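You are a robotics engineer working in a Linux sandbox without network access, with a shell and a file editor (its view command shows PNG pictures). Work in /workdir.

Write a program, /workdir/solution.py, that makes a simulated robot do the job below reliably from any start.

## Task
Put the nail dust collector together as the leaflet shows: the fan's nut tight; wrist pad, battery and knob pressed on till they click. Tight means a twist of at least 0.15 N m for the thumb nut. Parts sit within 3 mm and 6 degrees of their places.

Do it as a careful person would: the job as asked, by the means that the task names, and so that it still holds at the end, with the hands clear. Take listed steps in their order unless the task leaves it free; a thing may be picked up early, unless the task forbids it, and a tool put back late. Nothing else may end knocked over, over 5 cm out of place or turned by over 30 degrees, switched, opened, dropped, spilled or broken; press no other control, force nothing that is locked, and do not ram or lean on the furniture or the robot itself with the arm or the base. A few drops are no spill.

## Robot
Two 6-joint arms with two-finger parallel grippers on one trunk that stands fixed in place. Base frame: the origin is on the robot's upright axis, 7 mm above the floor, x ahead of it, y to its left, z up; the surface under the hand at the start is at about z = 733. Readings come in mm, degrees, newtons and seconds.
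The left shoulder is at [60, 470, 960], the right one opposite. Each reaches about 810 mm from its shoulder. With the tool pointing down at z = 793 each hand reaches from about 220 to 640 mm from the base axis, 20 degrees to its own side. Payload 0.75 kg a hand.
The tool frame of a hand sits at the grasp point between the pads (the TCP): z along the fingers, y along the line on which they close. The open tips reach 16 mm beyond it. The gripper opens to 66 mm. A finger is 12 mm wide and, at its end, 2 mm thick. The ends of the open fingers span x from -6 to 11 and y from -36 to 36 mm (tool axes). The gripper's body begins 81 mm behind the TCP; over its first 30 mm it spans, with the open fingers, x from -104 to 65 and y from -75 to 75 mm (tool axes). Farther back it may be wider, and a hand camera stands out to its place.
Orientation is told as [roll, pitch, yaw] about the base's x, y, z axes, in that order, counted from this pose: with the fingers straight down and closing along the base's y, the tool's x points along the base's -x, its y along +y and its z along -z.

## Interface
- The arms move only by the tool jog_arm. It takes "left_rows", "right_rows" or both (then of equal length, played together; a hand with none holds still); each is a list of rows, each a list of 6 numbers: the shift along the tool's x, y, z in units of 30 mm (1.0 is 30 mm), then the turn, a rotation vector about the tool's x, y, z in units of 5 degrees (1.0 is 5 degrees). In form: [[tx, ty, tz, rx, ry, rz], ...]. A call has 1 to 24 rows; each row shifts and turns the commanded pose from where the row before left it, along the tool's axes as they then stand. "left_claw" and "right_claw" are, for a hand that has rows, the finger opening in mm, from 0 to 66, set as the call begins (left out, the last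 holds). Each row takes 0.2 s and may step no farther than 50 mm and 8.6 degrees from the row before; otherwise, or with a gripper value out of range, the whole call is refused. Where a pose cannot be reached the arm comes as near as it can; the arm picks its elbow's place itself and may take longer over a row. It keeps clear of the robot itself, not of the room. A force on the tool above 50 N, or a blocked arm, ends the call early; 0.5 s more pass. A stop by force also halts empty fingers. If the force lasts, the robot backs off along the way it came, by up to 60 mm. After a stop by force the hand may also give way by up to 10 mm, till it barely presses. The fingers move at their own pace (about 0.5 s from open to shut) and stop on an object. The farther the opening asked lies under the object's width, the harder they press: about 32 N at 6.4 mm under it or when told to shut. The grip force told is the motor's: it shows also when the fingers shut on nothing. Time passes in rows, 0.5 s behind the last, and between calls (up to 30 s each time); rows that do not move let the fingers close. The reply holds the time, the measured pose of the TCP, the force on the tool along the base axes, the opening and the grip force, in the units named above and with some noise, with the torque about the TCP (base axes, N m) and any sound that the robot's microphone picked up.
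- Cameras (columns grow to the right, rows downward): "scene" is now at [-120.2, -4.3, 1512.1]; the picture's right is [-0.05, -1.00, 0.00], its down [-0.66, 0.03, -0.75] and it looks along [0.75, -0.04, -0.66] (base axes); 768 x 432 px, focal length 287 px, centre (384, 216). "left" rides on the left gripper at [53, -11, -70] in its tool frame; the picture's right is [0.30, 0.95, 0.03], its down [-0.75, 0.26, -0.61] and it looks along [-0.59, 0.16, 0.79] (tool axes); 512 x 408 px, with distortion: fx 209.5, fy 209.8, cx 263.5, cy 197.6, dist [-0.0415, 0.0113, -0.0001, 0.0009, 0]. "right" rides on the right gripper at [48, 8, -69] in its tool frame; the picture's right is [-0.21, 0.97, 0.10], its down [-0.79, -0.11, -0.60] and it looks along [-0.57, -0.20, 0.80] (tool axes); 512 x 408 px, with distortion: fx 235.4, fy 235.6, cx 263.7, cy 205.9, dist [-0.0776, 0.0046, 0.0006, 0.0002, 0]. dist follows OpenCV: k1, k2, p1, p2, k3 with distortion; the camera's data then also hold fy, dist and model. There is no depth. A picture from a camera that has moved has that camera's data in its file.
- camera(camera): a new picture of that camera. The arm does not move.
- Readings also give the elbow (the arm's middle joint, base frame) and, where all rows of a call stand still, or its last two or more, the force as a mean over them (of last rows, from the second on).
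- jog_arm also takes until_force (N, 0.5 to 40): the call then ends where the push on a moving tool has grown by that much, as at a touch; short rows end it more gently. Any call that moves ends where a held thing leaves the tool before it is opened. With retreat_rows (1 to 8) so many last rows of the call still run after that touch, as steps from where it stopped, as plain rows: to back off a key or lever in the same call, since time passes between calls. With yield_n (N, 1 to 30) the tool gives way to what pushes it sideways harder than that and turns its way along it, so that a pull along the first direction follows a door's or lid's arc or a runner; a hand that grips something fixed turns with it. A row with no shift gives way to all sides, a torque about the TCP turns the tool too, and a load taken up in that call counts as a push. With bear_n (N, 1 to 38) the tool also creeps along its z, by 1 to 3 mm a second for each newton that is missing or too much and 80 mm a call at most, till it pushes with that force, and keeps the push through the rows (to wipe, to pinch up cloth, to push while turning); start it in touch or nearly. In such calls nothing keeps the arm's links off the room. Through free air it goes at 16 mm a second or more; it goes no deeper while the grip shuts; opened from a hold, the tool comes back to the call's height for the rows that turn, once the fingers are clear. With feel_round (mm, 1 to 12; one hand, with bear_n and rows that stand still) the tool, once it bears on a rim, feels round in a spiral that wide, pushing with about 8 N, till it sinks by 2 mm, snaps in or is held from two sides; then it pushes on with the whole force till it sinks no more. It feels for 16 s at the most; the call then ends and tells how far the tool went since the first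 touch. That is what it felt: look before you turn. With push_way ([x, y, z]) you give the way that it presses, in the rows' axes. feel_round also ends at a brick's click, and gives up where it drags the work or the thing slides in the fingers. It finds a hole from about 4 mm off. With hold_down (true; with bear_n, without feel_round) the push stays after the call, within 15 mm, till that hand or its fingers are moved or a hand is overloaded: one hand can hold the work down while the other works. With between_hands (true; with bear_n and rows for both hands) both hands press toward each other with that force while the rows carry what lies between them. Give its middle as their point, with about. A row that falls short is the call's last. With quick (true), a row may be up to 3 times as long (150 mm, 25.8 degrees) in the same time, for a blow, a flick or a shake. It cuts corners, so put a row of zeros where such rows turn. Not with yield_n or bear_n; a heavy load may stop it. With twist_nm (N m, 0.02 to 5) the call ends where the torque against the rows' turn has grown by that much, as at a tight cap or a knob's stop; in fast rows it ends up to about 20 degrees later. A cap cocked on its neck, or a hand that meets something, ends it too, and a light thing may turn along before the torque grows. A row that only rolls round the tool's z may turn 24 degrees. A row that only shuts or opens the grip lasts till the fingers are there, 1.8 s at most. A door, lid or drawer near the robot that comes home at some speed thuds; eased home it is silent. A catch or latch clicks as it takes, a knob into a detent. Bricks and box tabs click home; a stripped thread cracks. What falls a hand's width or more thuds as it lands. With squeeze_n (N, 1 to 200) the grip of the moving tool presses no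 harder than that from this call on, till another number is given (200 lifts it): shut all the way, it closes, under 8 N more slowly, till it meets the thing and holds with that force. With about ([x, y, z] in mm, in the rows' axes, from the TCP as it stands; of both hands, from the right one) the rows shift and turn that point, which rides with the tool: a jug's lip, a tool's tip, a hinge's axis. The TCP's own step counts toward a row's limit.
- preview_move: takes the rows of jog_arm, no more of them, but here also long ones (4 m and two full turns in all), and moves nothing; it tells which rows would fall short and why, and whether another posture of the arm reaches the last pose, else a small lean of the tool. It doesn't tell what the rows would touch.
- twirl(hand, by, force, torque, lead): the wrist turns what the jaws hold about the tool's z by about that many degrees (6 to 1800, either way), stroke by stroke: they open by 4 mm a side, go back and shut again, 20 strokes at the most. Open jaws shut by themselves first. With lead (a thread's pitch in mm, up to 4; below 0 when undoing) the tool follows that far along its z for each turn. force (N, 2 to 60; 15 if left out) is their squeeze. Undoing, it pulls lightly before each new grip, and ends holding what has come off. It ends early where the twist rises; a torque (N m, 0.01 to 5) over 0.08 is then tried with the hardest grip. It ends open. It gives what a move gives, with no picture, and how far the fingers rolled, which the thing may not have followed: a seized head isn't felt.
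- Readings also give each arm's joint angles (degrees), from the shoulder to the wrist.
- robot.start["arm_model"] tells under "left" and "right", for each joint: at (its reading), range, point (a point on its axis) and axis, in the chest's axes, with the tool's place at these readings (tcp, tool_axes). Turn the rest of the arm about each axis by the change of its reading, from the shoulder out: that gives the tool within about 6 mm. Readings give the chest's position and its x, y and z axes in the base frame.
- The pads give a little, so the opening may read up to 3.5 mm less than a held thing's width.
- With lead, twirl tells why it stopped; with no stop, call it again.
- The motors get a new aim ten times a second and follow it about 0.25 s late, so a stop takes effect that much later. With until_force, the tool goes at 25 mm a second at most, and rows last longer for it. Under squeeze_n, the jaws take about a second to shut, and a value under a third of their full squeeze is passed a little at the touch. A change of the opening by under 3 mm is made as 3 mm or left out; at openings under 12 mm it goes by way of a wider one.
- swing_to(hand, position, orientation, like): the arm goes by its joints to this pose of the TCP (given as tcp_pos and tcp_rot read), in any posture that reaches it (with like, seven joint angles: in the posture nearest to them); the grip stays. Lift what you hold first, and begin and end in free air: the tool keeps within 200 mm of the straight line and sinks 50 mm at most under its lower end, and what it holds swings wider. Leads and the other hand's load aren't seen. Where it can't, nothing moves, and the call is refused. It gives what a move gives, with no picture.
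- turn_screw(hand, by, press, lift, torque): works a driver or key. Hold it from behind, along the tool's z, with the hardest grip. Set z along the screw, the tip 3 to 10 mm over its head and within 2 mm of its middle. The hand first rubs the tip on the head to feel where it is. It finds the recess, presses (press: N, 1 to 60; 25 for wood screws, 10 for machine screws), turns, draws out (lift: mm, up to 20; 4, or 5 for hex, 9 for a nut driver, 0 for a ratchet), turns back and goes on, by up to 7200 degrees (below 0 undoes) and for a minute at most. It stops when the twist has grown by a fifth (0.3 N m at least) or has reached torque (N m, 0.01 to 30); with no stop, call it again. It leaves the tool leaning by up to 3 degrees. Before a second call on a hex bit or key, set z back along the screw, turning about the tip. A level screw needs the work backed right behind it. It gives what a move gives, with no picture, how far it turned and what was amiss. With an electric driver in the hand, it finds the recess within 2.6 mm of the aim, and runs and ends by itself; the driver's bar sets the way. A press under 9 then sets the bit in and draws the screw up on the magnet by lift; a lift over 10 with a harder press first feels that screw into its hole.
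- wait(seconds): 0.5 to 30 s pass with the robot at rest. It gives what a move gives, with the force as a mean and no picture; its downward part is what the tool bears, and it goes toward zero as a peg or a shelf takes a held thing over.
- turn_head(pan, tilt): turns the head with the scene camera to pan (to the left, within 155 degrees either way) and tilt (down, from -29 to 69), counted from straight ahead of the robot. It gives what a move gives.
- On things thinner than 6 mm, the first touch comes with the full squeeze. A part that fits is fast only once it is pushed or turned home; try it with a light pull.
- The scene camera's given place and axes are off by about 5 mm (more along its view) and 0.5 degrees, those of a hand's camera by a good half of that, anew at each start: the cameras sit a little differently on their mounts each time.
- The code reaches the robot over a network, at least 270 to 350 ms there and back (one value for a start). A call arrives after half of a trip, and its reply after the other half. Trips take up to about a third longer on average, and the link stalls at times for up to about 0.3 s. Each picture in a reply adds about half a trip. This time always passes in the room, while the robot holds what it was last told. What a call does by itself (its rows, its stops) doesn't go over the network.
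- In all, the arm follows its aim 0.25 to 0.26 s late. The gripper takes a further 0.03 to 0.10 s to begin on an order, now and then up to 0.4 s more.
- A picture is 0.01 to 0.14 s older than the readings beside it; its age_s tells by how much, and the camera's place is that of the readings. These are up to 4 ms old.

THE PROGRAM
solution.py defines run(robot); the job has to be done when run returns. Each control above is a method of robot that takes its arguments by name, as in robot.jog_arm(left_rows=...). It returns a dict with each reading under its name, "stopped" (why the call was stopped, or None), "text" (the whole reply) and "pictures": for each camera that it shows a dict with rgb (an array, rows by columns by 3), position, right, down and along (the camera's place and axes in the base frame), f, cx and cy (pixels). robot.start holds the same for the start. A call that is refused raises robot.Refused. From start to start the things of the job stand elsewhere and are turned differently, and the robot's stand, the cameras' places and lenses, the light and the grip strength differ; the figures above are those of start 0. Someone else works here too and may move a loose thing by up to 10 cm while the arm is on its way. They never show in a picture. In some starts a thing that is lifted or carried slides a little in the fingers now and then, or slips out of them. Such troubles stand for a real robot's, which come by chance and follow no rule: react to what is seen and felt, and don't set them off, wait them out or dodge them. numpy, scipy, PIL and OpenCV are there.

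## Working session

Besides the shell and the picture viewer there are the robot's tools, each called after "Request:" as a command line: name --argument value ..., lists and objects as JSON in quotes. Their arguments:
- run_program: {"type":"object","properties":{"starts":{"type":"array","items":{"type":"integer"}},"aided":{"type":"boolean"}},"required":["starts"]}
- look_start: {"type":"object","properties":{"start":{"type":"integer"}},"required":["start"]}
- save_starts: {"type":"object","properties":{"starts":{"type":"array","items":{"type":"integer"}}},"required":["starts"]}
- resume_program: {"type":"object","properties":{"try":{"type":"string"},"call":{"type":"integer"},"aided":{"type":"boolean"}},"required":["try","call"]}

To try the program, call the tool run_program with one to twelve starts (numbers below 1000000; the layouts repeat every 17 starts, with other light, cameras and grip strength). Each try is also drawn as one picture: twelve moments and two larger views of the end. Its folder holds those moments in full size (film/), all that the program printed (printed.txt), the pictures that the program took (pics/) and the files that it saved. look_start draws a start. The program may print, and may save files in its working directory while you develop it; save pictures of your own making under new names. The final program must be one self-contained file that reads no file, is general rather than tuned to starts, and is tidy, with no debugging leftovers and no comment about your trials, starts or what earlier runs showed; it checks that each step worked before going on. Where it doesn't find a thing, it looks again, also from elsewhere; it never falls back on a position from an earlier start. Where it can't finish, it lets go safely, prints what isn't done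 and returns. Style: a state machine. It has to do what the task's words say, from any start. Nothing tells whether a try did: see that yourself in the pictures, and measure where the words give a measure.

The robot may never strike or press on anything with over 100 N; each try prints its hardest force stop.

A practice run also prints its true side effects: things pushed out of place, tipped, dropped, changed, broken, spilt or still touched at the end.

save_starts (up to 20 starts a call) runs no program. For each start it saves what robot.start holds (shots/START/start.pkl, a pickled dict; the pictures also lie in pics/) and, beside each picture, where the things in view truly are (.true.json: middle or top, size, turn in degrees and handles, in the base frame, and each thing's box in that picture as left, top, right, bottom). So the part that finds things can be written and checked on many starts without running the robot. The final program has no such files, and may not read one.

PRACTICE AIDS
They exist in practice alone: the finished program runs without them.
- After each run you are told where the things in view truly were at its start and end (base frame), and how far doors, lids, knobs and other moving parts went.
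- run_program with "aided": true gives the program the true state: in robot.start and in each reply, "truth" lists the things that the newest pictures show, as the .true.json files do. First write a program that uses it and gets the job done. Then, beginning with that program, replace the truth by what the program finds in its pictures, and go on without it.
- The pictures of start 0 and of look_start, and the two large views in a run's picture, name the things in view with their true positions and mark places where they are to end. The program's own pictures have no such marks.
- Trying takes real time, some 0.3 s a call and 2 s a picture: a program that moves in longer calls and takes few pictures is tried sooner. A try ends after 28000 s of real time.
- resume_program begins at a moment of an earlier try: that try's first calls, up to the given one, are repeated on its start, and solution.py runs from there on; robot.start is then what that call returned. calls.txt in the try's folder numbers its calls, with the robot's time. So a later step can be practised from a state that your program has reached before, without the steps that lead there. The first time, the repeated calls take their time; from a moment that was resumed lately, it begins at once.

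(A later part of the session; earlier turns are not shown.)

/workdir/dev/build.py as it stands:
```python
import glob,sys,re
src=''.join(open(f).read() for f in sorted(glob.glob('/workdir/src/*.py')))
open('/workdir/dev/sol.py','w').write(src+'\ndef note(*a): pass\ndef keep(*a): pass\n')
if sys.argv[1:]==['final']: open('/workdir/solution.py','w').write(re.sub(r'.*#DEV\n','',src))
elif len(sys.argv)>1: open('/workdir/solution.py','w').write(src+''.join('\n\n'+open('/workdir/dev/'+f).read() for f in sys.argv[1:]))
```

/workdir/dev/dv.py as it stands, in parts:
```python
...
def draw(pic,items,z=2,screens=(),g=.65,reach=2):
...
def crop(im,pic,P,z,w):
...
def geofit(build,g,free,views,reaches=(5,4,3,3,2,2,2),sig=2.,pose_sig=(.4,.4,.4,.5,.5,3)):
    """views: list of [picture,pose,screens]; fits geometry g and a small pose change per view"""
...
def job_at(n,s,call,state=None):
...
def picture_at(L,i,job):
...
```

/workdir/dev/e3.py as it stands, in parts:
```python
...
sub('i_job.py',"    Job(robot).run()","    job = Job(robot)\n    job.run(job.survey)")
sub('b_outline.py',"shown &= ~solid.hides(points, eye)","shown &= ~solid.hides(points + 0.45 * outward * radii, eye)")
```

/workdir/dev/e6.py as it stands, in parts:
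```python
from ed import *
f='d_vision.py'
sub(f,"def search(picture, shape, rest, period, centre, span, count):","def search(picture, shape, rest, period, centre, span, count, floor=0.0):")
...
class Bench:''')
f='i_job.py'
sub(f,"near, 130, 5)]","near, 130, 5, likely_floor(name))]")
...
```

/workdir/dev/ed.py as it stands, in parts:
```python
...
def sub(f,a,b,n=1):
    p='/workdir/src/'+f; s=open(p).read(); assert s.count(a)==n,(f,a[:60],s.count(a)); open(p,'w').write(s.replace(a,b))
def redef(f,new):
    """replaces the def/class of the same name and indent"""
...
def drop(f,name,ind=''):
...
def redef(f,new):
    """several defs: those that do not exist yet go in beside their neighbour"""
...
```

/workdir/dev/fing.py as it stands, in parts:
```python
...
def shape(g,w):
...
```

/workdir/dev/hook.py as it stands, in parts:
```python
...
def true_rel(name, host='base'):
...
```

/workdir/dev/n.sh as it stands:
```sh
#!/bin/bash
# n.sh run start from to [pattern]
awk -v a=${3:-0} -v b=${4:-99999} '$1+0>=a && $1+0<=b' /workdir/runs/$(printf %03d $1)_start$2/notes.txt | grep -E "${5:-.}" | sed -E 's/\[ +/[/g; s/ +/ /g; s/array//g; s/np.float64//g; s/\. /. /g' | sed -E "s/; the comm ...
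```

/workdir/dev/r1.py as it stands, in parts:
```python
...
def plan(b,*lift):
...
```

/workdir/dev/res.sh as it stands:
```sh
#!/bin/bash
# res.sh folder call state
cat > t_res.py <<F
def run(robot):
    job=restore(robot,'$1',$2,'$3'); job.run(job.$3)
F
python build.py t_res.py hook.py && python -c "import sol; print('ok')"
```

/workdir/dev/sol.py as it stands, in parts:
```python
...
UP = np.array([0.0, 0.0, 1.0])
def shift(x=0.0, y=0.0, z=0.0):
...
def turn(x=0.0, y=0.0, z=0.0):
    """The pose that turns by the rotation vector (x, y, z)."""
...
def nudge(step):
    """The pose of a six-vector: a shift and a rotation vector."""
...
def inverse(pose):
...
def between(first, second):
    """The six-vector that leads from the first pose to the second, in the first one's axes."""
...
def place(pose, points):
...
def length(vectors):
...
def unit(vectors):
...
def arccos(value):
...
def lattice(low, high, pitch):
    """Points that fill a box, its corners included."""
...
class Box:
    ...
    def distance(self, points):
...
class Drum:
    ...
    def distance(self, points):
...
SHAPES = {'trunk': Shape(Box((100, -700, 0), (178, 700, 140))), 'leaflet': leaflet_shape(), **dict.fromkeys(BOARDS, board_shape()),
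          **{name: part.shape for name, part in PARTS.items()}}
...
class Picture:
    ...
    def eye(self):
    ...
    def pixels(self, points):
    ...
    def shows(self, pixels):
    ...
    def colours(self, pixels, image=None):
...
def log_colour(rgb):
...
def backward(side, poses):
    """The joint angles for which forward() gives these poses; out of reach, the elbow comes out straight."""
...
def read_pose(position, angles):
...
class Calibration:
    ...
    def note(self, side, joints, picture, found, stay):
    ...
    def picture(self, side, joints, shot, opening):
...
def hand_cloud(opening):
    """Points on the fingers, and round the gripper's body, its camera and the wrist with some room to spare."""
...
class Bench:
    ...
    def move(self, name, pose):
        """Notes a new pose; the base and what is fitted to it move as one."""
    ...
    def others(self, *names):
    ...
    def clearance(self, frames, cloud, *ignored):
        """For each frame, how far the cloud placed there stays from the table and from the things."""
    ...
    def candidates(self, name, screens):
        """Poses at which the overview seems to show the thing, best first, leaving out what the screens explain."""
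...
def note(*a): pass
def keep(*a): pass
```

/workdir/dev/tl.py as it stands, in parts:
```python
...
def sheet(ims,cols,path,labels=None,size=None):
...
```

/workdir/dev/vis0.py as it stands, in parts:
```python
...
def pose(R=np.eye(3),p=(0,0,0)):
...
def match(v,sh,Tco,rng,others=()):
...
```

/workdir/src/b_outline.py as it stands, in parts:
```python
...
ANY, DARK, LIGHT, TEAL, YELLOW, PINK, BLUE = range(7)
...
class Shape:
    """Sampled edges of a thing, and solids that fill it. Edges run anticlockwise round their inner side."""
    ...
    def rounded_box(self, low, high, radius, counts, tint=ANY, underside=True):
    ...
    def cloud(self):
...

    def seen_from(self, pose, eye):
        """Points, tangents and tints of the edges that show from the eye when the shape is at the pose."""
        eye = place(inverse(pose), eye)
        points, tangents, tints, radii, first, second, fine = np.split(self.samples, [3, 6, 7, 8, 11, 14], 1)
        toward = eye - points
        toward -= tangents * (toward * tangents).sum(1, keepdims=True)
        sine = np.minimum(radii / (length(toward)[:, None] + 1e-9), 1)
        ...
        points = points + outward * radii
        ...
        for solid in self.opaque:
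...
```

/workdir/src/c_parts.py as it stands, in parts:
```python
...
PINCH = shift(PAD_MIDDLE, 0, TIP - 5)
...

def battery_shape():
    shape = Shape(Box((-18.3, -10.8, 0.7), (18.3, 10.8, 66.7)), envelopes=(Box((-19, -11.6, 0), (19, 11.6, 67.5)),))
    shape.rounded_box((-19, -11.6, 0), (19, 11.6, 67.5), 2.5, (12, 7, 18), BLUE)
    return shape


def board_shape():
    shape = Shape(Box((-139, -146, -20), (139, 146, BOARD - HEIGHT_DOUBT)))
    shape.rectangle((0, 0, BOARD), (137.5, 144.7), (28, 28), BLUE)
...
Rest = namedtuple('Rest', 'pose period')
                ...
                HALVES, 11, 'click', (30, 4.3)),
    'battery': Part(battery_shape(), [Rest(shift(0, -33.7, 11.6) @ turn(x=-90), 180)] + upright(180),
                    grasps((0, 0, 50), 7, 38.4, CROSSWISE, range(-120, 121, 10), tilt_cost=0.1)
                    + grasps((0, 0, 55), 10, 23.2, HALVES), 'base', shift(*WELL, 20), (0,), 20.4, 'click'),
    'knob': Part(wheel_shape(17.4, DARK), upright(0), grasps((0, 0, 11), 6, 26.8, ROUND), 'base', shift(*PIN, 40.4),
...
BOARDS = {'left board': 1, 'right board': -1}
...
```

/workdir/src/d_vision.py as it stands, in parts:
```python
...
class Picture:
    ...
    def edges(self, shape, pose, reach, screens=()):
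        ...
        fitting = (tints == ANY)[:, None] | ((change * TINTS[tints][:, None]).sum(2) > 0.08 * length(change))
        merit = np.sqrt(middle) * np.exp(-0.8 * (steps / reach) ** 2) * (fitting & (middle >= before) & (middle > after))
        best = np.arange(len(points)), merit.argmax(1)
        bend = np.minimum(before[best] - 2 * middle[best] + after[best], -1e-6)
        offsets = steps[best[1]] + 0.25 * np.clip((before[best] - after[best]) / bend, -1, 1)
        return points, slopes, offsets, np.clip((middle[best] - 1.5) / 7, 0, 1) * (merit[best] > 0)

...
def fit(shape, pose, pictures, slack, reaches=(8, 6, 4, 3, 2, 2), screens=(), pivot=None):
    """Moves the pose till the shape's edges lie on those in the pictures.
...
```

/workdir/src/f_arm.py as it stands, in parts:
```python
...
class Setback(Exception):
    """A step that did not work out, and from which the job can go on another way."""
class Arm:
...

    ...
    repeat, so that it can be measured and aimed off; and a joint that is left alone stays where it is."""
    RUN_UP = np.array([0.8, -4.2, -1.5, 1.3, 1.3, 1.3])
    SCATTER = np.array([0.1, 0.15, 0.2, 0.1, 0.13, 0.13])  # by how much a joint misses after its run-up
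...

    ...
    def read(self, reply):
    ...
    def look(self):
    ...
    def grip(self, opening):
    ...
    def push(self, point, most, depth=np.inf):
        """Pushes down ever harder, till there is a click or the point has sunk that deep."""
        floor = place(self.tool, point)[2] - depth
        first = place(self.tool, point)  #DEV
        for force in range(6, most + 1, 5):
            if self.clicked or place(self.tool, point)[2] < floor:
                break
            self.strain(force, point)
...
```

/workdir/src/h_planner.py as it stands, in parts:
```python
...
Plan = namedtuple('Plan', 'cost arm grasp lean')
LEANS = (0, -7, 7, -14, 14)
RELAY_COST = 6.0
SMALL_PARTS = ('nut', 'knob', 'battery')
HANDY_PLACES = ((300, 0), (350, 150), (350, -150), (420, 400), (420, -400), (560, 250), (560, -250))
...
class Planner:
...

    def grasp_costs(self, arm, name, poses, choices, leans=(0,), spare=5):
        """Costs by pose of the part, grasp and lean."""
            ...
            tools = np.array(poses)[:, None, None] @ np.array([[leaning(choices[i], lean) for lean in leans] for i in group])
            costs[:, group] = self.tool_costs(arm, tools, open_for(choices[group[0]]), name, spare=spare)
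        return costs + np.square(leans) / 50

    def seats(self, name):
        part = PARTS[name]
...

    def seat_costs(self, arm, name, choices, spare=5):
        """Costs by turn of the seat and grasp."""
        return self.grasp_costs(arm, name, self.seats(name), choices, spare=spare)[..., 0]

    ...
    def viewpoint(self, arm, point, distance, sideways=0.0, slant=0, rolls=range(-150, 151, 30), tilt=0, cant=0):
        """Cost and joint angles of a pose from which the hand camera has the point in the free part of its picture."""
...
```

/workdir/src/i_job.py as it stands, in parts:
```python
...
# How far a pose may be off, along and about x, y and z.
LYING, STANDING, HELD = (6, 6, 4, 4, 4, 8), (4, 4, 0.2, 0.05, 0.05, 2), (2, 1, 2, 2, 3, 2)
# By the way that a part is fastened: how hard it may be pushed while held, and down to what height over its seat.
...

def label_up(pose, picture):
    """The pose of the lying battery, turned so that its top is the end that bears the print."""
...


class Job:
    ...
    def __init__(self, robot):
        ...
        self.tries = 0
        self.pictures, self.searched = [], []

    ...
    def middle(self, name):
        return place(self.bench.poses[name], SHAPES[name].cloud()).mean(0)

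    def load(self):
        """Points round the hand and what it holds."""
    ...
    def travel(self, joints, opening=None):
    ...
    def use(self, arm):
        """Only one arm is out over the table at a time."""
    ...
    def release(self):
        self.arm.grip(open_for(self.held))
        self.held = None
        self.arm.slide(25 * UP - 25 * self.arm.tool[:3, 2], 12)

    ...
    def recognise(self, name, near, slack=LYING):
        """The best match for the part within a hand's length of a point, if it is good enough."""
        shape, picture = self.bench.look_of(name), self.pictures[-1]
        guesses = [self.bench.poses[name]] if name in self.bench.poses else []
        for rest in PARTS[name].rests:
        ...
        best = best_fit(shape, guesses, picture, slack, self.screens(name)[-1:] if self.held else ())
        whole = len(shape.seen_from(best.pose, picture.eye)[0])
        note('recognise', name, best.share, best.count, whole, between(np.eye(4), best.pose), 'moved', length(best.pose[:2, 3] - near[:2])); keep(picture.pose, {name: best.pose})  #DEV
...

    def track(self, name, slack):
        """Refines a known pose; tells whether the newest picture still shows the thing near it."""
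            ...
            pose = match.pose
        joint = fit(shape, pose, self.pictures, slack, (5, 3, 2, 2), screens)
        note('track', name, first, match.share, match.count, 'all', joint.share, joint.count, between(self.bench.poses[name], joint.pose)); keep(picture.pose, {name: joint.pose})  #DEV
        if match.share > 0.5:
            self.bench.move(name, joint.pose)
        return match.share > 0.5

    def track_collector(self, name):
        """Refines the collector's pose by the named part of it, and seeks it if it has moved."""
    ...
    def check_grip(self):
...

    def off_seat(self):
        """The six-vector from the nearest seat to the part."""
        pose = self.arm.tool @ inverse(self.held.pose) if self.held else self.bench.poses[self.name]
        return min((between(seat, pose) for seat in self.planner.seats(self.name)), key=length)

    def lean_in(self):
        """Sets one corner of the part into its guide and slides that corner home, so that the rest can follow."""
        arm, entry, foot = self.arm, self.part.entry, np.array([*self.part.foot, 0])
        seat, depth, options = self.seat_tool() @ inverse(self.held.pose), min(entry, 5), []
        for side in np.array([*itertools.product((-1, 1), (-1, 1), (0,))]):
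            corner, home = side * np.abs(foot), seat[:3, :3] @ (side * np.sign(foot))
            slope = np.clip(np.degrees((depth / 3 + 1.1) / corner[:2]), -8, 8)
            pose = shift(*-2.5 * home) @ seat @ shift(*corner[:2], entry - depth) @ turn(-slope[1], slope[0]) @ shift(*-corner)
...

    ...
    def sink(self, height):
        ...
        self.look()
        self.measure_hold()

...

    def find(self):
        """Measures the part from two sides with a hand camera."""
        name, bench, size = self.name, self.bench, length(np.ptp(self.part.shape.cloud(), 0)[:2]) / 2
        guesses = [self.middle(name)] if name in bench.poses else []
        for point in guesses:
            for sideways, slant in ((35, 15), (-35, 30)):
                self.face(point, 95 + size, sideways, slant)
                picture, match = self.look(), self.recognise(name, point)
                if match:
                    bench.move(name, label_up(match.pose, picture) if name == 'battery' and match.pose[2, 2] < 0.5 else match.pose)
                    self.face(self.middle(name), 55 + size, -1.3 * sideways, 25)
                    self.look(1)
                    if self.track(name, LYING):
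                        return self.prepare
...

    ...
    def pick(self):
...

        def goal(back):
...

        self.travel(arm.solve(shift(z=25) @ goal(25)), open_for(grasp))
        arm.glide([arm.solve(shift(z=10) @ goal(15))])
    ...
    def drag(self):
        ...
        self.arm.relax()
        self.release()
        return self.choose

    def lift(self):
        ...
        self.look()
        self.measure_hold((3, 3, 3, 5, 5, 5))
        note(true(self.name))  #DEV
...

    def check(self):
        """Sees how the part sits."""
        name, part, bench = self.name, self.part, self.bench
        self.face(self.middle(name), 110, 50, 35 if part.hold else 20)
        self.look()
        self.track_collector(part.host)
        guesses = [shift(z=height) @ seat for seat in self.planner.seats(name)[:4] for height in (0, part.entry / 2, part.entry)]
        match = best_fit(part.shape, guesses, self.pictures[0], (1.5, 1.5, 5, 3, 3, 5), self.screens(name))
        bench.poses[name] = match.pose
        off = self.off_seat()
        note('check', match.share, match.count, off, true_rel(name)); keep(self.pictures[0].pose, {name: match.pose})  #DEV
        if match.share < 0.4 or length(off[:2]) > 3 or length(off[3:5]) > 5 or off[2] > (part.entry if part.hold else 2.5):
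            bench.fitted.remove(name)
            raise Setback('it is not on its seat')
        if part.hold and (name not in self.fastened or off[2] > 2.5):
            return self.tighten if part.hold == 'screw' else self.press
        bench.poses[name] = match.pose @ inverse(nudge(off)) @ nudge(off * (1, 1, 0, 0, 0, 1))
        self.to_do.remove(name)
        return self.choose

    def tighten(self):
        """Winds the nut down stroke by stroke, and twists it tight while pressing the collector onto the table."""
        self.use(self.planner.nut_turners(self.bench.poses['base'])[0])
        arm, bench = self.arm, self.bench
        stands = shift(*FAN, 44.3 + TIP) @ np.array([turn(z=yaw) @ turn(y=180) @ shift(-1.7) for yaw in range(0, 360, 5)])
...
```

View /workdir/pics/a.png

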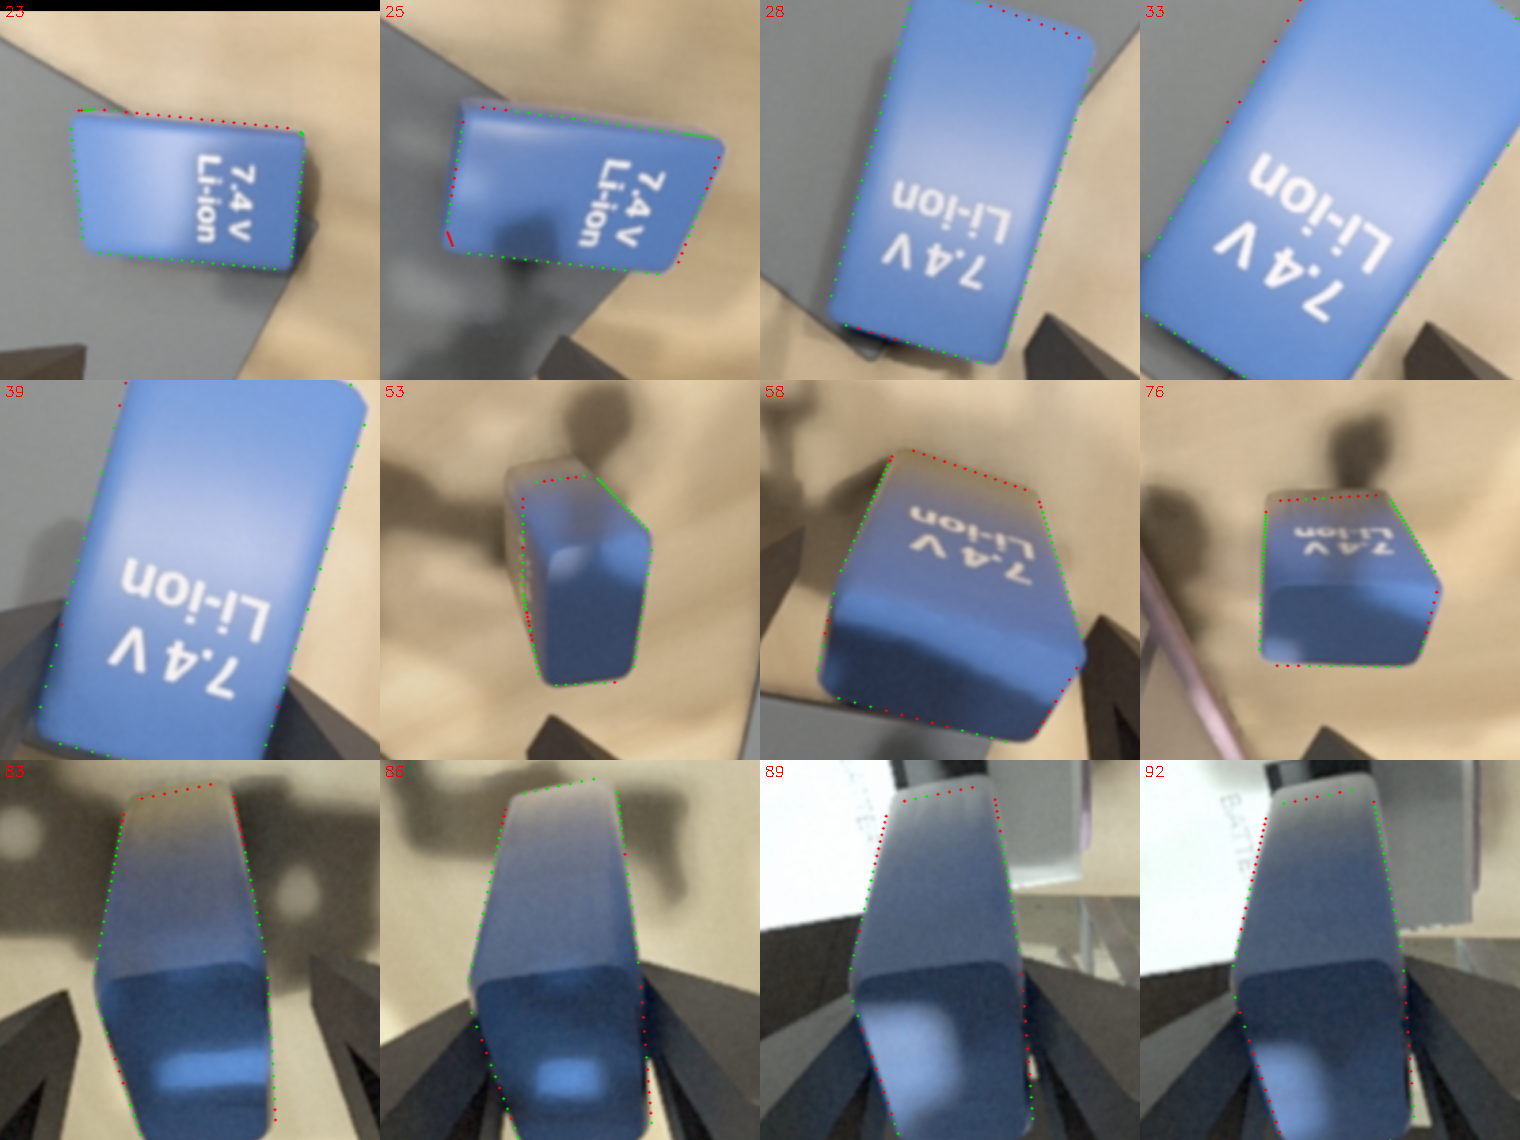

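```bash
cd /workdir/dev; cat > p.py <<'E'
from ed import *
redef('d_vision.py','''
def tilt(pose):
    """How far the pose's most upright axis is from the vertical."""
    return arccos(np.abs(pose[2, :3]).max())


def flattened(shape, pose):
    """The pose turned about the shape's middle till it has no tilt."""
    axis, middle = pose[:3, np.abs(pose[2, :3]).argmax()], shift(*shape.middle(pose))
    return middle @ turn(*unit(np.cross(axis, UP * axis[2])) * tilt(pose)) @ inverse(middle) @ pose


def level(slack):
    return np.r_[slack[:3], np.minimum(slack[3:5], 0.15), slack[5]]


def merit(match):
    return match.count * (match.share - 0.35)


def best_fit(shape, guesses, picture, slack, screens=()):
    """The best fit from any of the guesses. The thing is taken to lie flat unless it fits clearly better tilted."""
    def best(poses, allowed):
        return max((fit(shape, pose, [picture], allowed, (10, 8, 6, 4, 3, 2, 2), screens) for pose in poses), key=merit)

    free = best(guesses, slack)
    if tilt(free.pose) < 0.5:
        return free
    flat = best([flattened(shape, pose) for pose in [free.pose] + guesses], level(slack))
    return flat if merit(flat) > 0.85 * merit(free) else free
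''')
sub('d_vision.py',"        merit = np.sqrt(middle)","        strength = np.sqrt(middle)")
sub('d_vision.py',"merit.argmax(1)","strength.argmax(1)")
sub('d_vision.py',"(merit[best] > 0)","(strength[best] > 0)")
sub('b_outline.py',"""    def seen_from(self, pose, eye):""","""    def middle(self, pose):
        return place(pose, (self.cloud().min(0) + self.cloud().max(0)) / 2)

    def seen_from(self, pose, eye):""")
sub('i_job.py',"return place(self.bench.poses[name], SHAPES[name].cloud()).mean(0)","return SHAPES[name].middle(self.bench.poses[name])")
sub('i_job.py',"joint = fit(shape, pose, self.pictures, slack, (5, 3, 2, 2), screens)","joint = fit(shape, pose, self.pictures, slack if tilt(pose) > 0.7 else level(slack), (5, 3, 2, 2), screens)")
E
python p.py; grep -n "tilt" ../src/*.py | grep -v "d_vision" | cut -c1-170; python build.py
cat > t1.py <<'E'
from dv import *
L=load(29,0)
for i in (21,23,25,28,33,36):
    print(i,[ (t['centre'],t['yaw'],t['tilt']) for t in L[i][2]['truth'] if 'battery' in t['name']])
def mk(kind,hx=19,hy=11.6,h=67.5,r=2.5):
    s=Shape(Box((-hx+.7,-hy+.8,0.7),(hx-.7,hy-.8,h-.8)),envelopes=(Box((-hx,-hy,0),(hx,hy,h)),))
    if 'B' in kind: s.rounded_box((-hx,-hy,0),(hx,hy,h),r,(12,7,18),BLUE)
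    s.fine=True
    if 'A' in kind: s.rounded_box((-hx,-hy,0),(hx,hy,h),r,(13,8,19),ANY)
    return s
V=[]
for i in (23,25,28,33,36,51,53,56,58,74,76,81,83):
    S=L[i][2]['pictures'][L[i][1]['camera']]; M=[m for m in L[i][2].get('marks',[]) if 'battery' in m[1]]
    pic=picture_at(L,i,job_at(29,0,i)); T=M[-1][1]['battery']
    if i==53: T=prev
    prev=T; row=[]
    for kind in ('B','A','BA'):
        m=best_fit(mk(kind),[T],pic,LYING); row.append(f'{kind} {m.share:.2f} {mk(kind).middle(m.pose).round(1)} t{tilt(m.pose):.1f}')
    print(i,' | '.join(row)); V.append([pic,m.pose,()])
sheet([crop(draw(p,[(mk('A'),T)],3),p,mk('A').middle(T),3,270) for p,T,_ in V[1:]],4,'a.png',list(range(12)),(380,380))
geofit(lambda **g: mk('A',**g),dict(hx=19,hy=11.6,h=67.5,r=2.5),['hy','h','r'],V,pose_sig=(2,2,2,.3,.3,1))
E
python t1.py
```

```text
../src/c_parts.py:159:def grasps(point, bite, width, yaws, tilts=range(-50, 51, 10), cost=0.0, tilt_cost=1.0):
../src/c_parts.py:160:    """Grasps from above with the fingertips `bite` beyond the point, tilted about the closing line."""
../src/c_parts.py:162:    for yaw, tilt in itertools.product(yaws, tilts):
../src/c_parts.py:163:        sag = PAD_HALF * abs(math.sin(math.radians(tilt))) - bite * (1 - math.cos(math.radians(tilt)))
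../src/c_parts.py:164:        pose = shift(*point) @ shift(z=max(sag, 0)) @ turn(z=yaw) @ turn(y=180 + tilt) @ shift(-PAD_MIDDLE, 0, bite - TIP)
../src/c_parts.py:165:        found.append(Grasp(pose, width, cost + tilt_cost * (tilt / 30) ** 2))
../src/c_parts.py:197:                    grasps((0, 0, 50), 7, 38.4, CROSSWISE, range(-120, 121, 10), tilt_cost=0.1)
../src/f_arm.py:116:        tolerance: how far the point may be off sideways and in height, and the tool in tilt and in yaw."""
../src/h_planner.py:133:        tilts, yaws = lattice((-40, 0), (40, 355), 5).T
../src/h_planner.py:134:        tools = np.array([shift(*point) @ turn(z=yaw) @ turn(y=180 + tilt) @ shift(-PAD_MIDDLE + PAD_HALF * np.clip(tilt / 10, -1, 1), 0, -TIP)
../src/h_planner.py:135:                          for tilt, yaw in zip(tilts, yaws)])
../src/h_planner.py:136:        costs = np.array([self.tool_costs(arm, tools, 0, name, rise=30) + (tilts / 20) ** 2 for arm in self.arms])
../src/h_planner.py:159:    def viewpoint(self, arm, point, distance, sideways=0.0, slant=0, rolls=range(-150, 151, 30), tilt=0, cant=0):
../src/h_planner.py:163:                          for lean in range(tilt, 70, 5) for roll in rolls])
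../src/i_job.py:5:# Views of the base from which an arm is calibrated: distance, roll, least tilt, cant and finger opening.
../src/i_job.py:15:    """The pose set flat on the table, unless it is clearly tilted."""
../src/i_job.py:148:        joint = fit(shape, pose, self.pictures, slack if tilt(pose) > 0.7 else level(slack), (5, 3, 2, 2), screens)
../src/i_job.py:257:        self.robot.turn_head(pan=0, tilt=48)
../src/i_job.py:264:            for distance, roll, tilt, cant, opening in CALIBRATION_VIEWS:
../src/i_job.py:265:                cost, joints = self.planner.viewpoint(arm, self.middle('base'), distance, 0, 0, (roll, roll - 20, roll + 20), tilt, cant)
../src/i_job.py:337:        note('plan', self.plan.cost, self.plan.arm.side, 'tilt', float(arccos(-self.plan.grasp.pose[2, 2])), 'lean', self.plan.lean, 'at', self.plan.g
21 [([389.0, 451.0, 750.0], -170.0, 90)]
23 [([389.0, 451.0, 750.0], -170.0, 90)]
25 [([389.0, 451.0, 750.0], -170.0, 90)]
28 [([389.0, 451.0, 750.0], -170.0, 90)]
33 [([387.0, 445.0, 750.0], 173.0, 90)]
36 [([387.0, 444.0, 750.0], 174.0, 90)]
23 B 0.95 [393.3 456.7  18.2] t2.4 | A 0.88 [393.3 456.8  18.2] t0.0 | BA 0.87 [393.3 456.8  18.2] t0.0
25 B 0.72 [394.6 459.5  15. ] t9.0 | A 0.75 [394.6 459.5  15. ] t8.8 | BA 0.74 [394.6 459.5  15.1] t9.0
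28 B 0.82 [393.6 457.2  17.8] t5.1 | A 0.88 [393.6 457.2  17.8] t5.3 | BA 0.91 [393.3 457.   17.7] t3.7
33 B 0.85 [392.2 450.5  17.8] t2.7 | A 0.84 [391.9 450.5  17.8] t2.8 | BA 0.84 [392.  450.5  17.8] t2.8
36 B 0.86 [391.3 449.4  18. ] t3.3 | A 0.85 [391.3 449.4  18. ] t3.4 | BA 0.86 [391.3 449.4  18. ] t3.3
51 B 0.91 [346.4 149.9  32.4] t0.0 | A 0.91 [346.4 149.9  32.4] t0.0 | BA 0.90 [346.4 149.8  32.3] t0.0
53 B 0.66 [346.9 150.8  32.5] t0.1 | A 0.94 [346.5 151.   32.4] t1.4 | BA 0.77 [346.9 151.   32.5] t0.0
56 B 0.77 [346.1 151.1  33.7] t0.4 | A 0.96 [346.1 150.9  33.5] t0.4 | BA 0.86 [346.1 150.9  33.5] t0.4
58 B 0.68 [346.1 151.4  34.3] t0.0 | A 0.88 [346.1 150.9  34.3] t0.0 | BA 0.76 [346.1 151.   34.6] t0.6
74 B 0.82 [284.9  75.   32.3] t0.0 | A 0.91 [284.9  75.   32.3] t0.0 | BA 0.86 [285.  75.  32.] t0.0
76 B 0.80 [285.1  75.6  32.1] t0.0 | A 0.89 [284.9  75.4  31.9] t0.3 | BA 0.84 [285.1  75.5  32. ] t0.3
81 B 0.84 [284.3  76.6  31.8] t0.2 | A 0.96 [284.3  76.6  31.9] t0.0 | BA 0.88 [284.3  76.6  31.9] t0.4
83 B 0.70 [284.3  76.3  33. ] t0.0 | A 0.94 [284.4  76.2  33. ] t0.0 | BA 0.83 [284.4  76.2  33. ] t0.0
[0.96 0.8  0.98 0.97 0.92 0.91 1.   0.97 0.91 0.97 0.95 0.95 0.9 ] hx=19.0, hy=11.4, h=68.3, r=2.9
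```

View /workdir/pics/a.png

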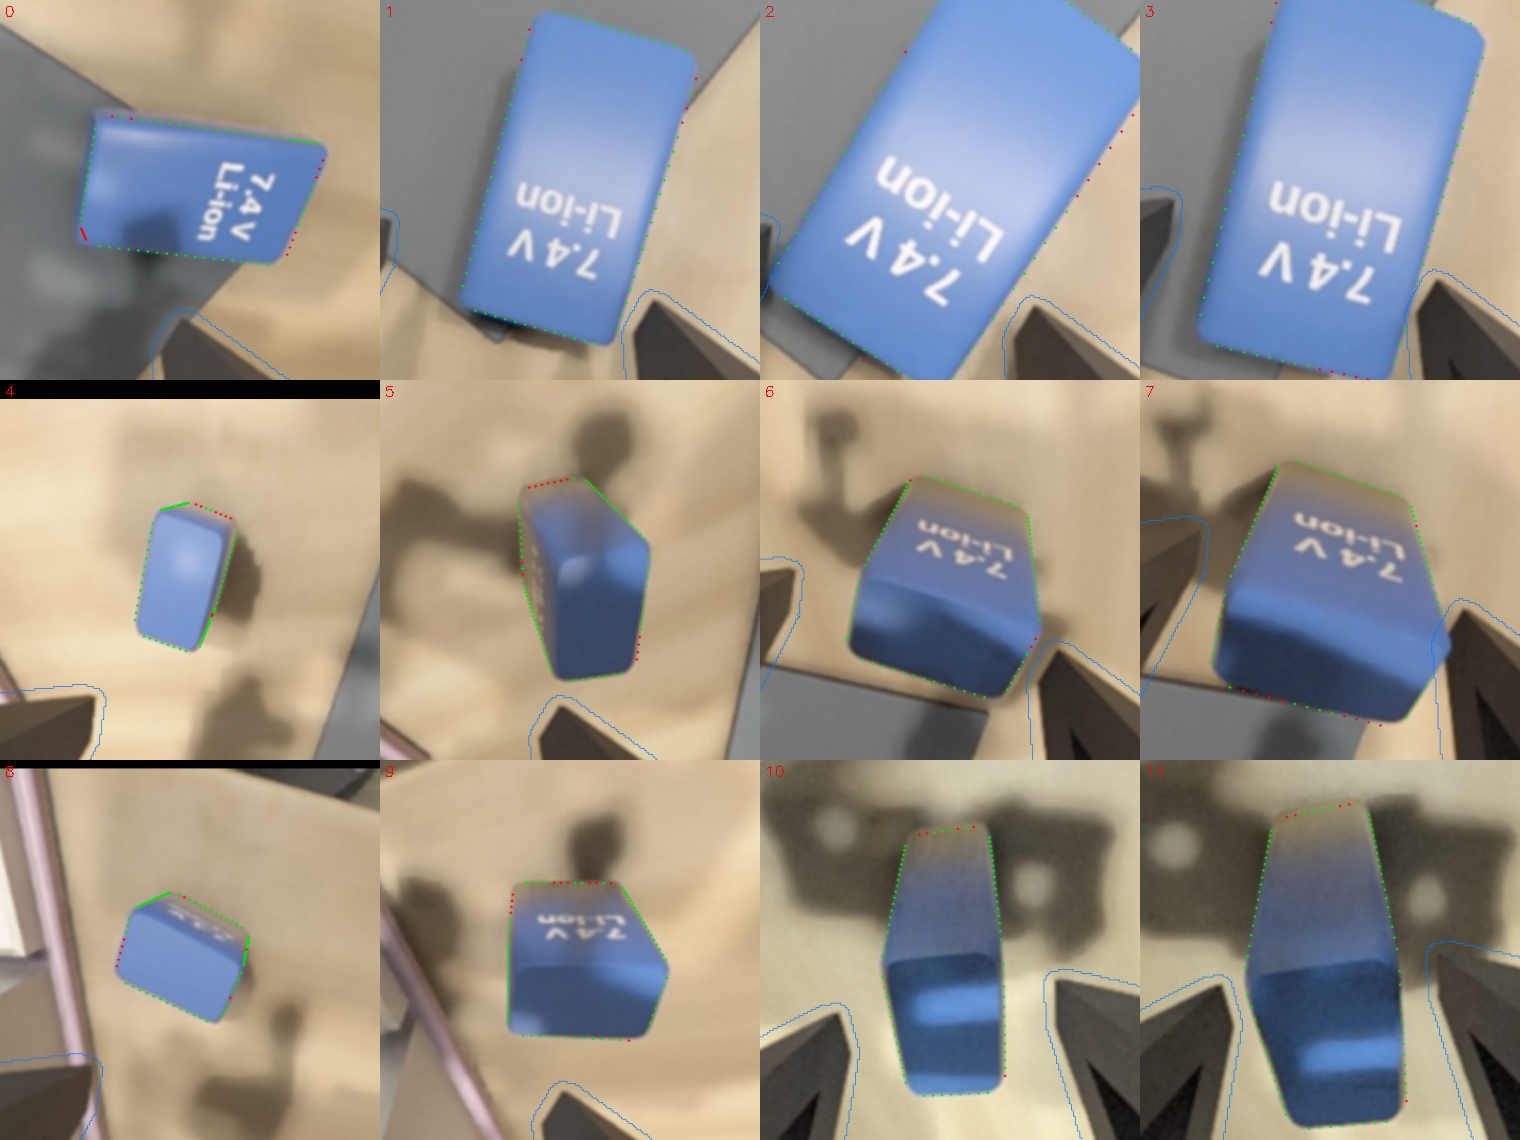

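```bash
cd /workdir/dev; cat > t2.py <<'E'
from dv import *
L=load(29,0); job=job_at(29,0,25,'pick'); T=job.bench.poses['battery']
for i in range(26,34):
    o=L[i][2]
    if 'left_tcp_pos' in o:
        tool=job.calibration.tool('left',backward('left',read_pose(o['left_tcp_pos'],o['left_tcp_rot'])))
        print(i,between(T@job.plan.grasp.pose,tool).round(1),o['left_grip_width'],o['left_wrist_force'],SHAPES['battery'].distance(place(inverse(T)@tool,hand_cloud(o['left_grip_width']))).min().round(1),[ (t['centre'],t['yaw'],t['tilt']) for t in o.get('truth',[]) if 'battery' in t['name']])
E
python t2.py; ./n.sh 29 0 28 33
```

```text
26 [ 12.5  -3.9 -48.5   0.3  -0.1  -0.1] 57.0 [1.2, 0.5, 3.7] 28.6 [([389.0, 451.0, 750.0], -170.0, 90)]
27 [  4.7  -6.2 -26.2   0.7  -0.3   0.6] 57.0 [-1.5, -0.7, 2.3] 5.5 [([389.0, 451.0, 750.0], -170.0, 90)]
29 [ 3.1  1.5 -3.3 -1.6 -0.4 -1.5] 57.0 [-0.6, -0.4, 1.7] 7.5 [([387.0, 445.0, 750.0], 173.0, 90)]
30 [ 1.8  1.9 -0.8 -1.7 -1.3 -1.5] 57.0 [-0.8, 0.0, 2.1] 7.0 [([387.0, 445.0, 750.0], 173.0, 90)]
31 [ 2.  -0.2 -1.4 -1.  -0.9 -1.7] 57.0 [1.8, 1.5, 0.7] 9.3 [([387.0, 445.0, 750.0], 173.0, 90)]
32 [ 2.2  0.8 -1.2 -1.3 -0.9 -1.3] 57.0 [0.7, 0.5, 0.8] 8.2 [([387.0, 445.0, 750.0], 173.0, 90)]
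28 track battery 0.80 0.80 60 all 0.64 134 [-0.8 -3.2 -2.1 0 -0.2 2.4]
28 miss [1.5 -6. -24.7 2.7 -0.3 1.9]
29 moved 111111 [-1.1 1. 1.1 0.4 -0.2 0.4]
30 moved 100011 [-1.1 1. -1.8 1.3 0 0.5]
31 moved 100111 [1. 1.4 -0.8 1. -0.6 0.9]
32 moved 000110 [0 1. -1. 1. -0.5 0.5]
32 settled 4 [0 1. -1. 1. -0.5 0.5]
33 track battery 0.09 0.83 60 all 0.78 60 [-11.7 -2.5 -5.2 -2.9 15.8 5.9]
33 miss [-5.6 6.7 -3.2 13.7 -3.8 -10.8]
```

```bash
cd /workdir/dev; cat > t1.py <<'E'
from dv import *
L=load(29,0)
FL=[np.eye(4),turn(z=180),shift(z=68)@turn(y=180),shift(z=68)@turn(x=180)]
for i in (23,25,28,33,39,42,51,53,56,58,61,74,76,81,83,86):
    M=[m for m in L[i][2].get('marks',[]) if 'battery' in m[1]]
    pic=picture_at(L,i,job_at(29,0,i)); T=M[-1][1]['battery']; row=[]
    for f in FL:
        patch=place(T@f,lattice((-12,-11.4,42),(12,-11.4,60),0.8)).reshape(31,-1,3)
        c=log_colour(pic.colours(pic.pixels(patch)))
        facing=unit(patch.mean((0,1))-pic.eye)@(T@f)[:3,1]
        row.append(f'{facing:5.2f} {pic.shows(pic.pixels(patch)).mean():.1f} {np.abs(np.diff(c[...,0],axis=0)).mean():.3f}' if facing>0 else ' '*15)
    print(i,' | '.join(row))
E
python t1.py
```

```text
23  0.99 1.0 0.123 |                 |  0.96 1.0 0.007 |                
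25  0.88 1.0 0.127 |                 |  0.95 1.0 0.025 |                
28  0.99 1.0 0.085 |                 |  0.92 1.0 0.006 |                
33  1.00 1.0 0.092 |                 |  0.92 1.0 0.007 |                
39  0.98 1.0 0.098 |                 |  0.91 1.0 0.006 |                
42  0.99 1.0 0.131 |                 |  0.90 1.0 0.011 |                
51                 |                 |                 |                
53                 |  0.09 1.0 0.010 |                 |  0.07 1.0 0.036
56                 |  0.41 1.0 0.095 |                 |  0.31 1.0 0.005
58                 |  0.42 1.0 0.098 |                 |  0.31 1.0 0.006
61                 |  0.45 1.0 0.092 |                 |  0.32 1.0 0.005
74                 |  0.09 1.0 0.043 |                 |  0.07 1.0 0.043
76                 |  0.33 1.0 0.099 |                 |  0.27 1.0 0.011
81                 |                 |                 |                
83                 |                 |                 |                
86                 |                 |                 |                
```

```bash
cd /workdir/dev; cat > p.py <<'E'
from ed import *
import re
for f in ('d_vision.py','i_job.py'):
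    p='/workdir/src/'+f; s=open(p).read(); open(p,'w').write(re.sub(r'\btilt\(','tilt_of(',s))
redef('c_parts.py','''
def battery_shape():
    shape = Shape(Box((-18.2, -10.6, 0.8), (18.2, 10.6, 67.3)), envelopes=(Box((-19, -11.4, 0), (19, 11.4, 68.1)),))
    shape.rounded_box((-19, -11.4, 0), (19, 11.4, 68.1), 2.8, (7, 4, 11), BLUE)
    shape.fine = True  # seen aslant, its sides mirror the table and lose their colour
    shape.rounded_box((-19, -11.4, 0), (19, 11.4, 68.1), 2.8, (13, 8, 19))
    return shape
''')
sub('c_parts.py',"Rest(shift(0, -33.7, 11.6) @ turn(x=-90), 180)","Rest(shift(0, -34, 11.4) @ turn(x=-90), 180)")
sub('c_parts.py',"(0,), 20.4, 'click'),","(0,), 20.4, 'click', (19, 11.4)),")
sub('f_arm.py',"[0.8, -4.2, -1.5, 1.3, 1.3, 1.3]","[0.8, -4.2, -1.5, -1.3, 1.3, 1.3]")
sub('f_arm.py',"""        floor = place(self.tool, point)[2] - depth
        first = place(self.tool, point)  #DEV
""","""        first = place(self.tool, point)
""")
sub('f_arm.py',"""            if self.clicked or place(self.tool, point)[2] < floor:
""","""            moved = place(self.tool, point) - first
            if self.clicked or moved[2] < -depth or length(moved[:2]) > 6:
""")
sub('f_arm.py',"till there is a click or the point has sunk that deep","till there is a click or the point has sunk that deep or slides off")
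redef('h_planner.py','''
def open_for(grasp, play):
    return min(66.0, grasp.width + play)
''')
sub('h_planner.py',"LEANS = (0, -7, 7, -14, 14)\n","LEANS = (0, -7, 7, -14, 14)\nTAKING, LEAVING = 19, 9  # by how much the fingers have to open beyond a part's width\n")
sub('h_planner.py',"leans=(0,), spare=5):","leans=(0,), spare=5, play=TAKING):")
sub('h_planner.py',"open_for(choices[group[0]])","open_for(choices[group[0]], play)")
sub('h_planner.py',"choices, spare=spare)[..., 0]","choices, spare=spare, play=LEAVING)[..., 0]")
sub('h_planner.py',"""    def seats(self, name):""","""    def opening(self, name, grasp, tool, least):
        \"\"\"How wide the fingers can open round the part without coming near anything else.\"\"\"
        openings = [open_for(grasp, play) for play in np.linspace(29, least, 5)]
        gaps = np.array([self.bench.clearance(tool[None], hand_cloud(opening), name)[0] for opening in openings])
        return openings[np.argmax(gaps > min(6, gaps[-1] - 0.5))]

    def seats(self, name):""")
redef('i_job.py','''
def by_print(pose, expected, picture):
    """Of the battery's poses with the same outline, the nearest to the expected one that agrees with its print."""
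    def evidence(option):
        patch = place(option, lattice((-12, -11.4, 42), (12, -11.4, 60), 0.8)).reshape(31, -1, 3)
        if unit(patch.mean((0, 1)) - picture.eye) @ option[:3, 1] < 0.25 or not picture.shows(picture.pixels(patch)).all():
            return 0.0
        return np.abs(np.diff(log_colour(picture.colours(picture.pixels(patch)))[..., 0], axis=0)).mean() - 0.045

    options = [pose @ shift(z=34) @ flip @ shift(z=-34) for flip in (turn(), turn(x=180), turn(y=180), turn(z=180))]
    return max(sorted(options, key=lambda option: length(between(expected, option)[3:])), key=evidence)


def label_up():
    pass
''')
drop('i_job.py','label_up')
sub('i_job.py',"self.pictures, self.searched = [], []","self.pictures, self.last_seen = [], {}")
sub('i_job.py',"""        self.arm.grip(open_for(self.held))
""","""        self.last_seen[self.name] = self.arm.tool @ inverse(self.held.pose)
        self.arm.grip(self.planner.opening(self.name, self.held, self.arm.tool, LEAVING))
""")
sub('i_job.py',"goal(25)), open_for(grasp))","goal(25)), self.planner.opening(name, grasp, goal(0), TAKING))")
sub('i_job.py',"""        if match.share > 0.5:
            self.bench.move(name, joint.pose)
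""","""        if match.share > 0.5:
            self.bench.move(name, by_print(joint.pose, self.bench.poses[name], picture) if name == 'battery' else joint.pose)
""")
sub('i_job.py',"guesses = [self.bench.poses[name]] if name in self.bench.poses else []","guesses = [poses[name] for poses in (self.bench.poses, self.last_seen) if name in poses]")
sub('i_job.py',"""        whole = len(""","""        if name == 'battery':
            best = best._replace(pose=by_print(best.pose, self.last_seen.get(name, best.pose), picture))
        whole = len(""")
redef('i_job.py','''
    def measure_hold(self):
        """Finds how the part sits in the fingers: as it did, unless it fits clearly better another way."""
        self.check_grip()
        pose, pinch, screens = self.arm.tool @ inverse(self.held.pose), self.arm.tool @ PINCH, self.screens(self.name)
        best = fit(self.part.shape, pose, self.pictures[-1:], HELD, (6, 4, 3, 2, 2), screens, pinch)
        how = 'kept'; first = best.share  #DEV
        for lean, swing in sorted(itertools.product((0, -6, 6, -12, 12), (0, -6, 6, -15, 15, -28, 28)), key=length):
            match = fit(self.part.shape, pinch @ turn(lean, swing) @ inverse(pinch) @ pose, self.pictures[-1:], SLIPPED,
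                        (20, 14, 11, 8, 6, 4, 3, 2, 2), screens, pinch)
            if match.share > best.share + 0.06:
                best = match
                how = lean, swing  #DEV
            if best.share > 0.68:
                break
        note('hold', how, first, best.share, best.count, between(self.held.pose, inverse(best.pose) @ self.arm.tool), 'w', self.arm.opening); keep(self.pictures[-1].pose, {self.name: best.pose})  #DEV
        self.held = self.held._replace(pose=inverse(best.pose) @ self.arm.tool)
        self.bench.move(self.name, best.pose)
''')
sub('i_job.py',"self.measure_hold((3, 3, 3, 5, 5, 5))","self.measure_hold()",2)
sub('i_job.py',"LYING, STANDING, HELD = (6, 6, 4, 4, 4, 8), (4, 4, 0.2, 0.05, 0.05, 2), (2, 1, 2, 2, 3, 2)",
 "LYING, STANDING = (6, 6, 4, 4, 4, 8), (4, 4, 0.2, 0.05, 0.05, 2)\nHELD, SLIPPED = (1, 1, 1, 0.25, 0.25, 0.5), (4, 2, 4, 4, 4, 5)")
sub('i_job.py',"/ corner[:2]), -8, 8)","/ corner[:2]), -10, 10)")
redef('i_job.py','''
    def find(self):
        """Seeks the part with a hand camera, and measures it from two sides."""
        name, size = self.name, length(np.ptp(self.part.shape.cloud(), 0)[:2]) / 2
        for point, distance, sideways, slant in self.search_views(size):
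            match = self.face(point, distance, sideways, slant) and self.recognise(name, point)
            if match:
                self.bench.move(name, match.pose)
                if self.face(self.middle(name), 55 + size, -1.3 * sideways, 25, keeping=1) and self.track(name, LYING):
                    self.last_seen[name] = self.bench.poses[name]
                    return self.prepare if name == 'base' or not self.in_guide() else self.check
        raise Setback('not found')
''')
redef('i_job.py','''
    def face(self, point, distance, sideways, slant, keeping=0):
        """Takes a picture of the point with either hand; tells whether there was a place to take it from."""
        options = [(*self.planner.viewpoint(arm, point, distance, sideways, slant), arm) for arm in self.arms]
        cost, joints, arm = min(options, key=lambda option: option[0] + 2 * (option[2] is not self.arm))
        if np.isfinite(cost):
            self.use(arm)
            self.travel(joints, 66)
            self.look(keeping)
        return np.isfinite(cost)

    def search_views(self, size):
        """Views in which the part may show, the likeliest first: its known places, look-alikes, the whole table."""
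        name, shape = self.name, self.part.shape
        for point in [shape.middle(poses[name]) for poses in (self.bench.poses, self.last_seen) if name in poses]:
            yield point, 95 + size, 35, 15
            yield point, 95 + size, -35, 30
        yield self.middle('base'), 150 + size, 35, 0
        for pose in self.bench.candidates(name, self.bench.others(name, *BOARDS))[1:5]:
            yield shape.middle(pose), 95 + size, 35, 15
        for point in lattice((320, -450, 10), (640, 450, 10), 180):
            yield point, 130 + size, -35, 15
''')
redef('i_job.py','''
    def off_seat(self):
        """The six-vector from the nearest seat to the part."""
        pose = self.arm.tool @ inverse(self.held.pose) if self.held else self.bench.poses[self.name]
        return min((between(seat, pose) for seat in self.planner.seats(self.name)), key=length)

    def in_guide(self):
        """Whether the part is on its seat, or lacks only its fastening."""
        off, part = self.off_seat(), self.part
        return length(off[:2]) < 3 and length(off[3:5]) < 6 and abs(off[5]) < 8 and -5 < off[2] < (part.entry if part.hold else 2.5)
''')
redef('i_job.py','''
    def check(self):
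        """Sees how the part sits, from a second side if the first view gives cause for doubt."""
        name, part, bench = self.name, self.part, self.bench
        bench.fitted += [name] * (name not in bench.fitted)
        for sideways in (50, -50):
            if not self.face(self.middle(name), 110, sideways, 35 if part.hold else 20):
                continue
            self.track_collector(part.host)
            guesses = [shift(z=height) @ seat for seat in self.planner.seats(name)[:4] for height in (0, part.entry / 2, part.entry)]
            match = best_fit(part.shape, guesses, self.pictures[0], (1.5, 1.5, 5, 3, 3, 5), self.screens(name))
            bench.poses[name] = by_print(match.pose, self.last_seen[name], self.pictures[0]) if name == 'battery' else match.pose
            off = self.off_seat()
            note('check', match.share, match.count, off, true_rel(name)); keep(self.pictures[0].pose, {name: match.pose})  #DEV
            if match.share > 0.4 and self.in_guide():
                if part.hold and (name not in self.fastened or off[2] > 2.5):
                    return self.tighten if part.hold == 'screw' else self.press
                bench.poses[name] = bench.poses[name] @ inverse(nudge(off)) @ nudge(off * (1, 1, 0, 0, 0, 1))
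                self.to_do.remove(name)
                return self.choose
        bench.fitted.remove(name)
        self.fastened.discard(name)
        raise Setback('it is not on its seat')
''')
sub('i_job.py',"""        self.release()
        self.bench.fitted.append(self.name)
        return self.check""","""        self.release()
        return self.check""")
E
python p.py && python build.py && grep -n "open_for\|\.face(\|self.look()" ../src/*.py | cut -c1-140; ./res.sh 029_start0 21 find
```

```text
../src/h_planner.py:25:def open_for(grasp, play):
../src/h_planner.py:56:            costs[:, group] = self.tool_costs(arm, tools, open_for(choices[group[0]], play), name, spare=spare)
../src/h_planner.py:61:        openings = [open_for(grasp, play) for play in np.linspace(29, least, 5)]
../src/i_job.py:271:        self.look()
../src/i_job.py:338:            match = self.face(point, distance, sideways, slant) and self.recognise(name, point)
../src/i_job.py:341:                if self.face(self.middle(name), 55 + size, -1.3 * sideways, 25, keeping=1) and self.track(name, LYING):
../src/i_job.py:401:        self.look()
../src/i_job.py:410:        self.look()
../src/i_job.py:431:        self.look()
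../src/i_job.py:469:            if not self.face(self.middle(name), 110, sideways, 35 if part.hold else 20):
../src/i_job.py:496:            self.look()
ok
```

Request:
resume_program --try "029_start0" --call 403 --aided true

```text
start 0: the program ran to its end; ended at 1261 s after 175 calls; force stops 0; side effects: dc battery is still touched; picture: runs/030_start0/film.png
truly, at the start (base frame, mm): dust collector base middle [526.0, 29.0, 759.0], turned -168.0 degrees; black fan rotor middle [584.0, 183.0, 748.0], turned -47.0 degrees; white fan duct middle [508.0, 364.0, 777.0], turned 47.0 degrees; teal carbon filter middle [477.0, -335.0, 746.0], turned 8.0 degrees; yellow pleated filter middle [435.0, -205.0, 746.0], turned 104.0 degrees; metal grille middle [615.0, -144.0, 746.0], turned 116.0 degrees; thumb nut middle [403.0, 164.0, 739.0], turned -66.0 degrees; pink wrist pad middle [627.0, -289.0, 756.0], turned -76.0 degrees; blue battery pack middle [389.0, 451.0, 750.0], turned -170.0 degrees; black speed knob middle [690.0, -240.0, 741.0], turned -60.0 degrees; duct board middle [499.0, 330.0, 740.0], turned -103.0 degrees
truly, at the end (base frame, mm): dust collector base middle [346.0, -49.0, 759.0], turned -165.0 degrees; white fan duct middle [383.0, -40.0, 788.0], turned -165.0 degrees; yellow pleated filter middle [385.0, -52.0, 815.0], turned -165.0 degrees; metal grille middle [386.0, -51.0, 831.0], turned -165.0 degrees; pink wrist pad middle [368.0, 15.0, 832.0], turned -165.0 degrees; blue battery pack middle [292.0, -100.0, 784.0], turned 15.0 degrees; black speed knob middle [690.0, -240.0, 741.0], turned -60.0 degrees; filter board middle [514.0, -249.0, 742.0], turned -76.0 degrees; duct board middle [499.0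, 330.0, 740.0], turned -103.0 degrees
battery: it is not on its seat
battery: it does not click
battery: it does not click
battery: it does not click
battery: it does not click
```

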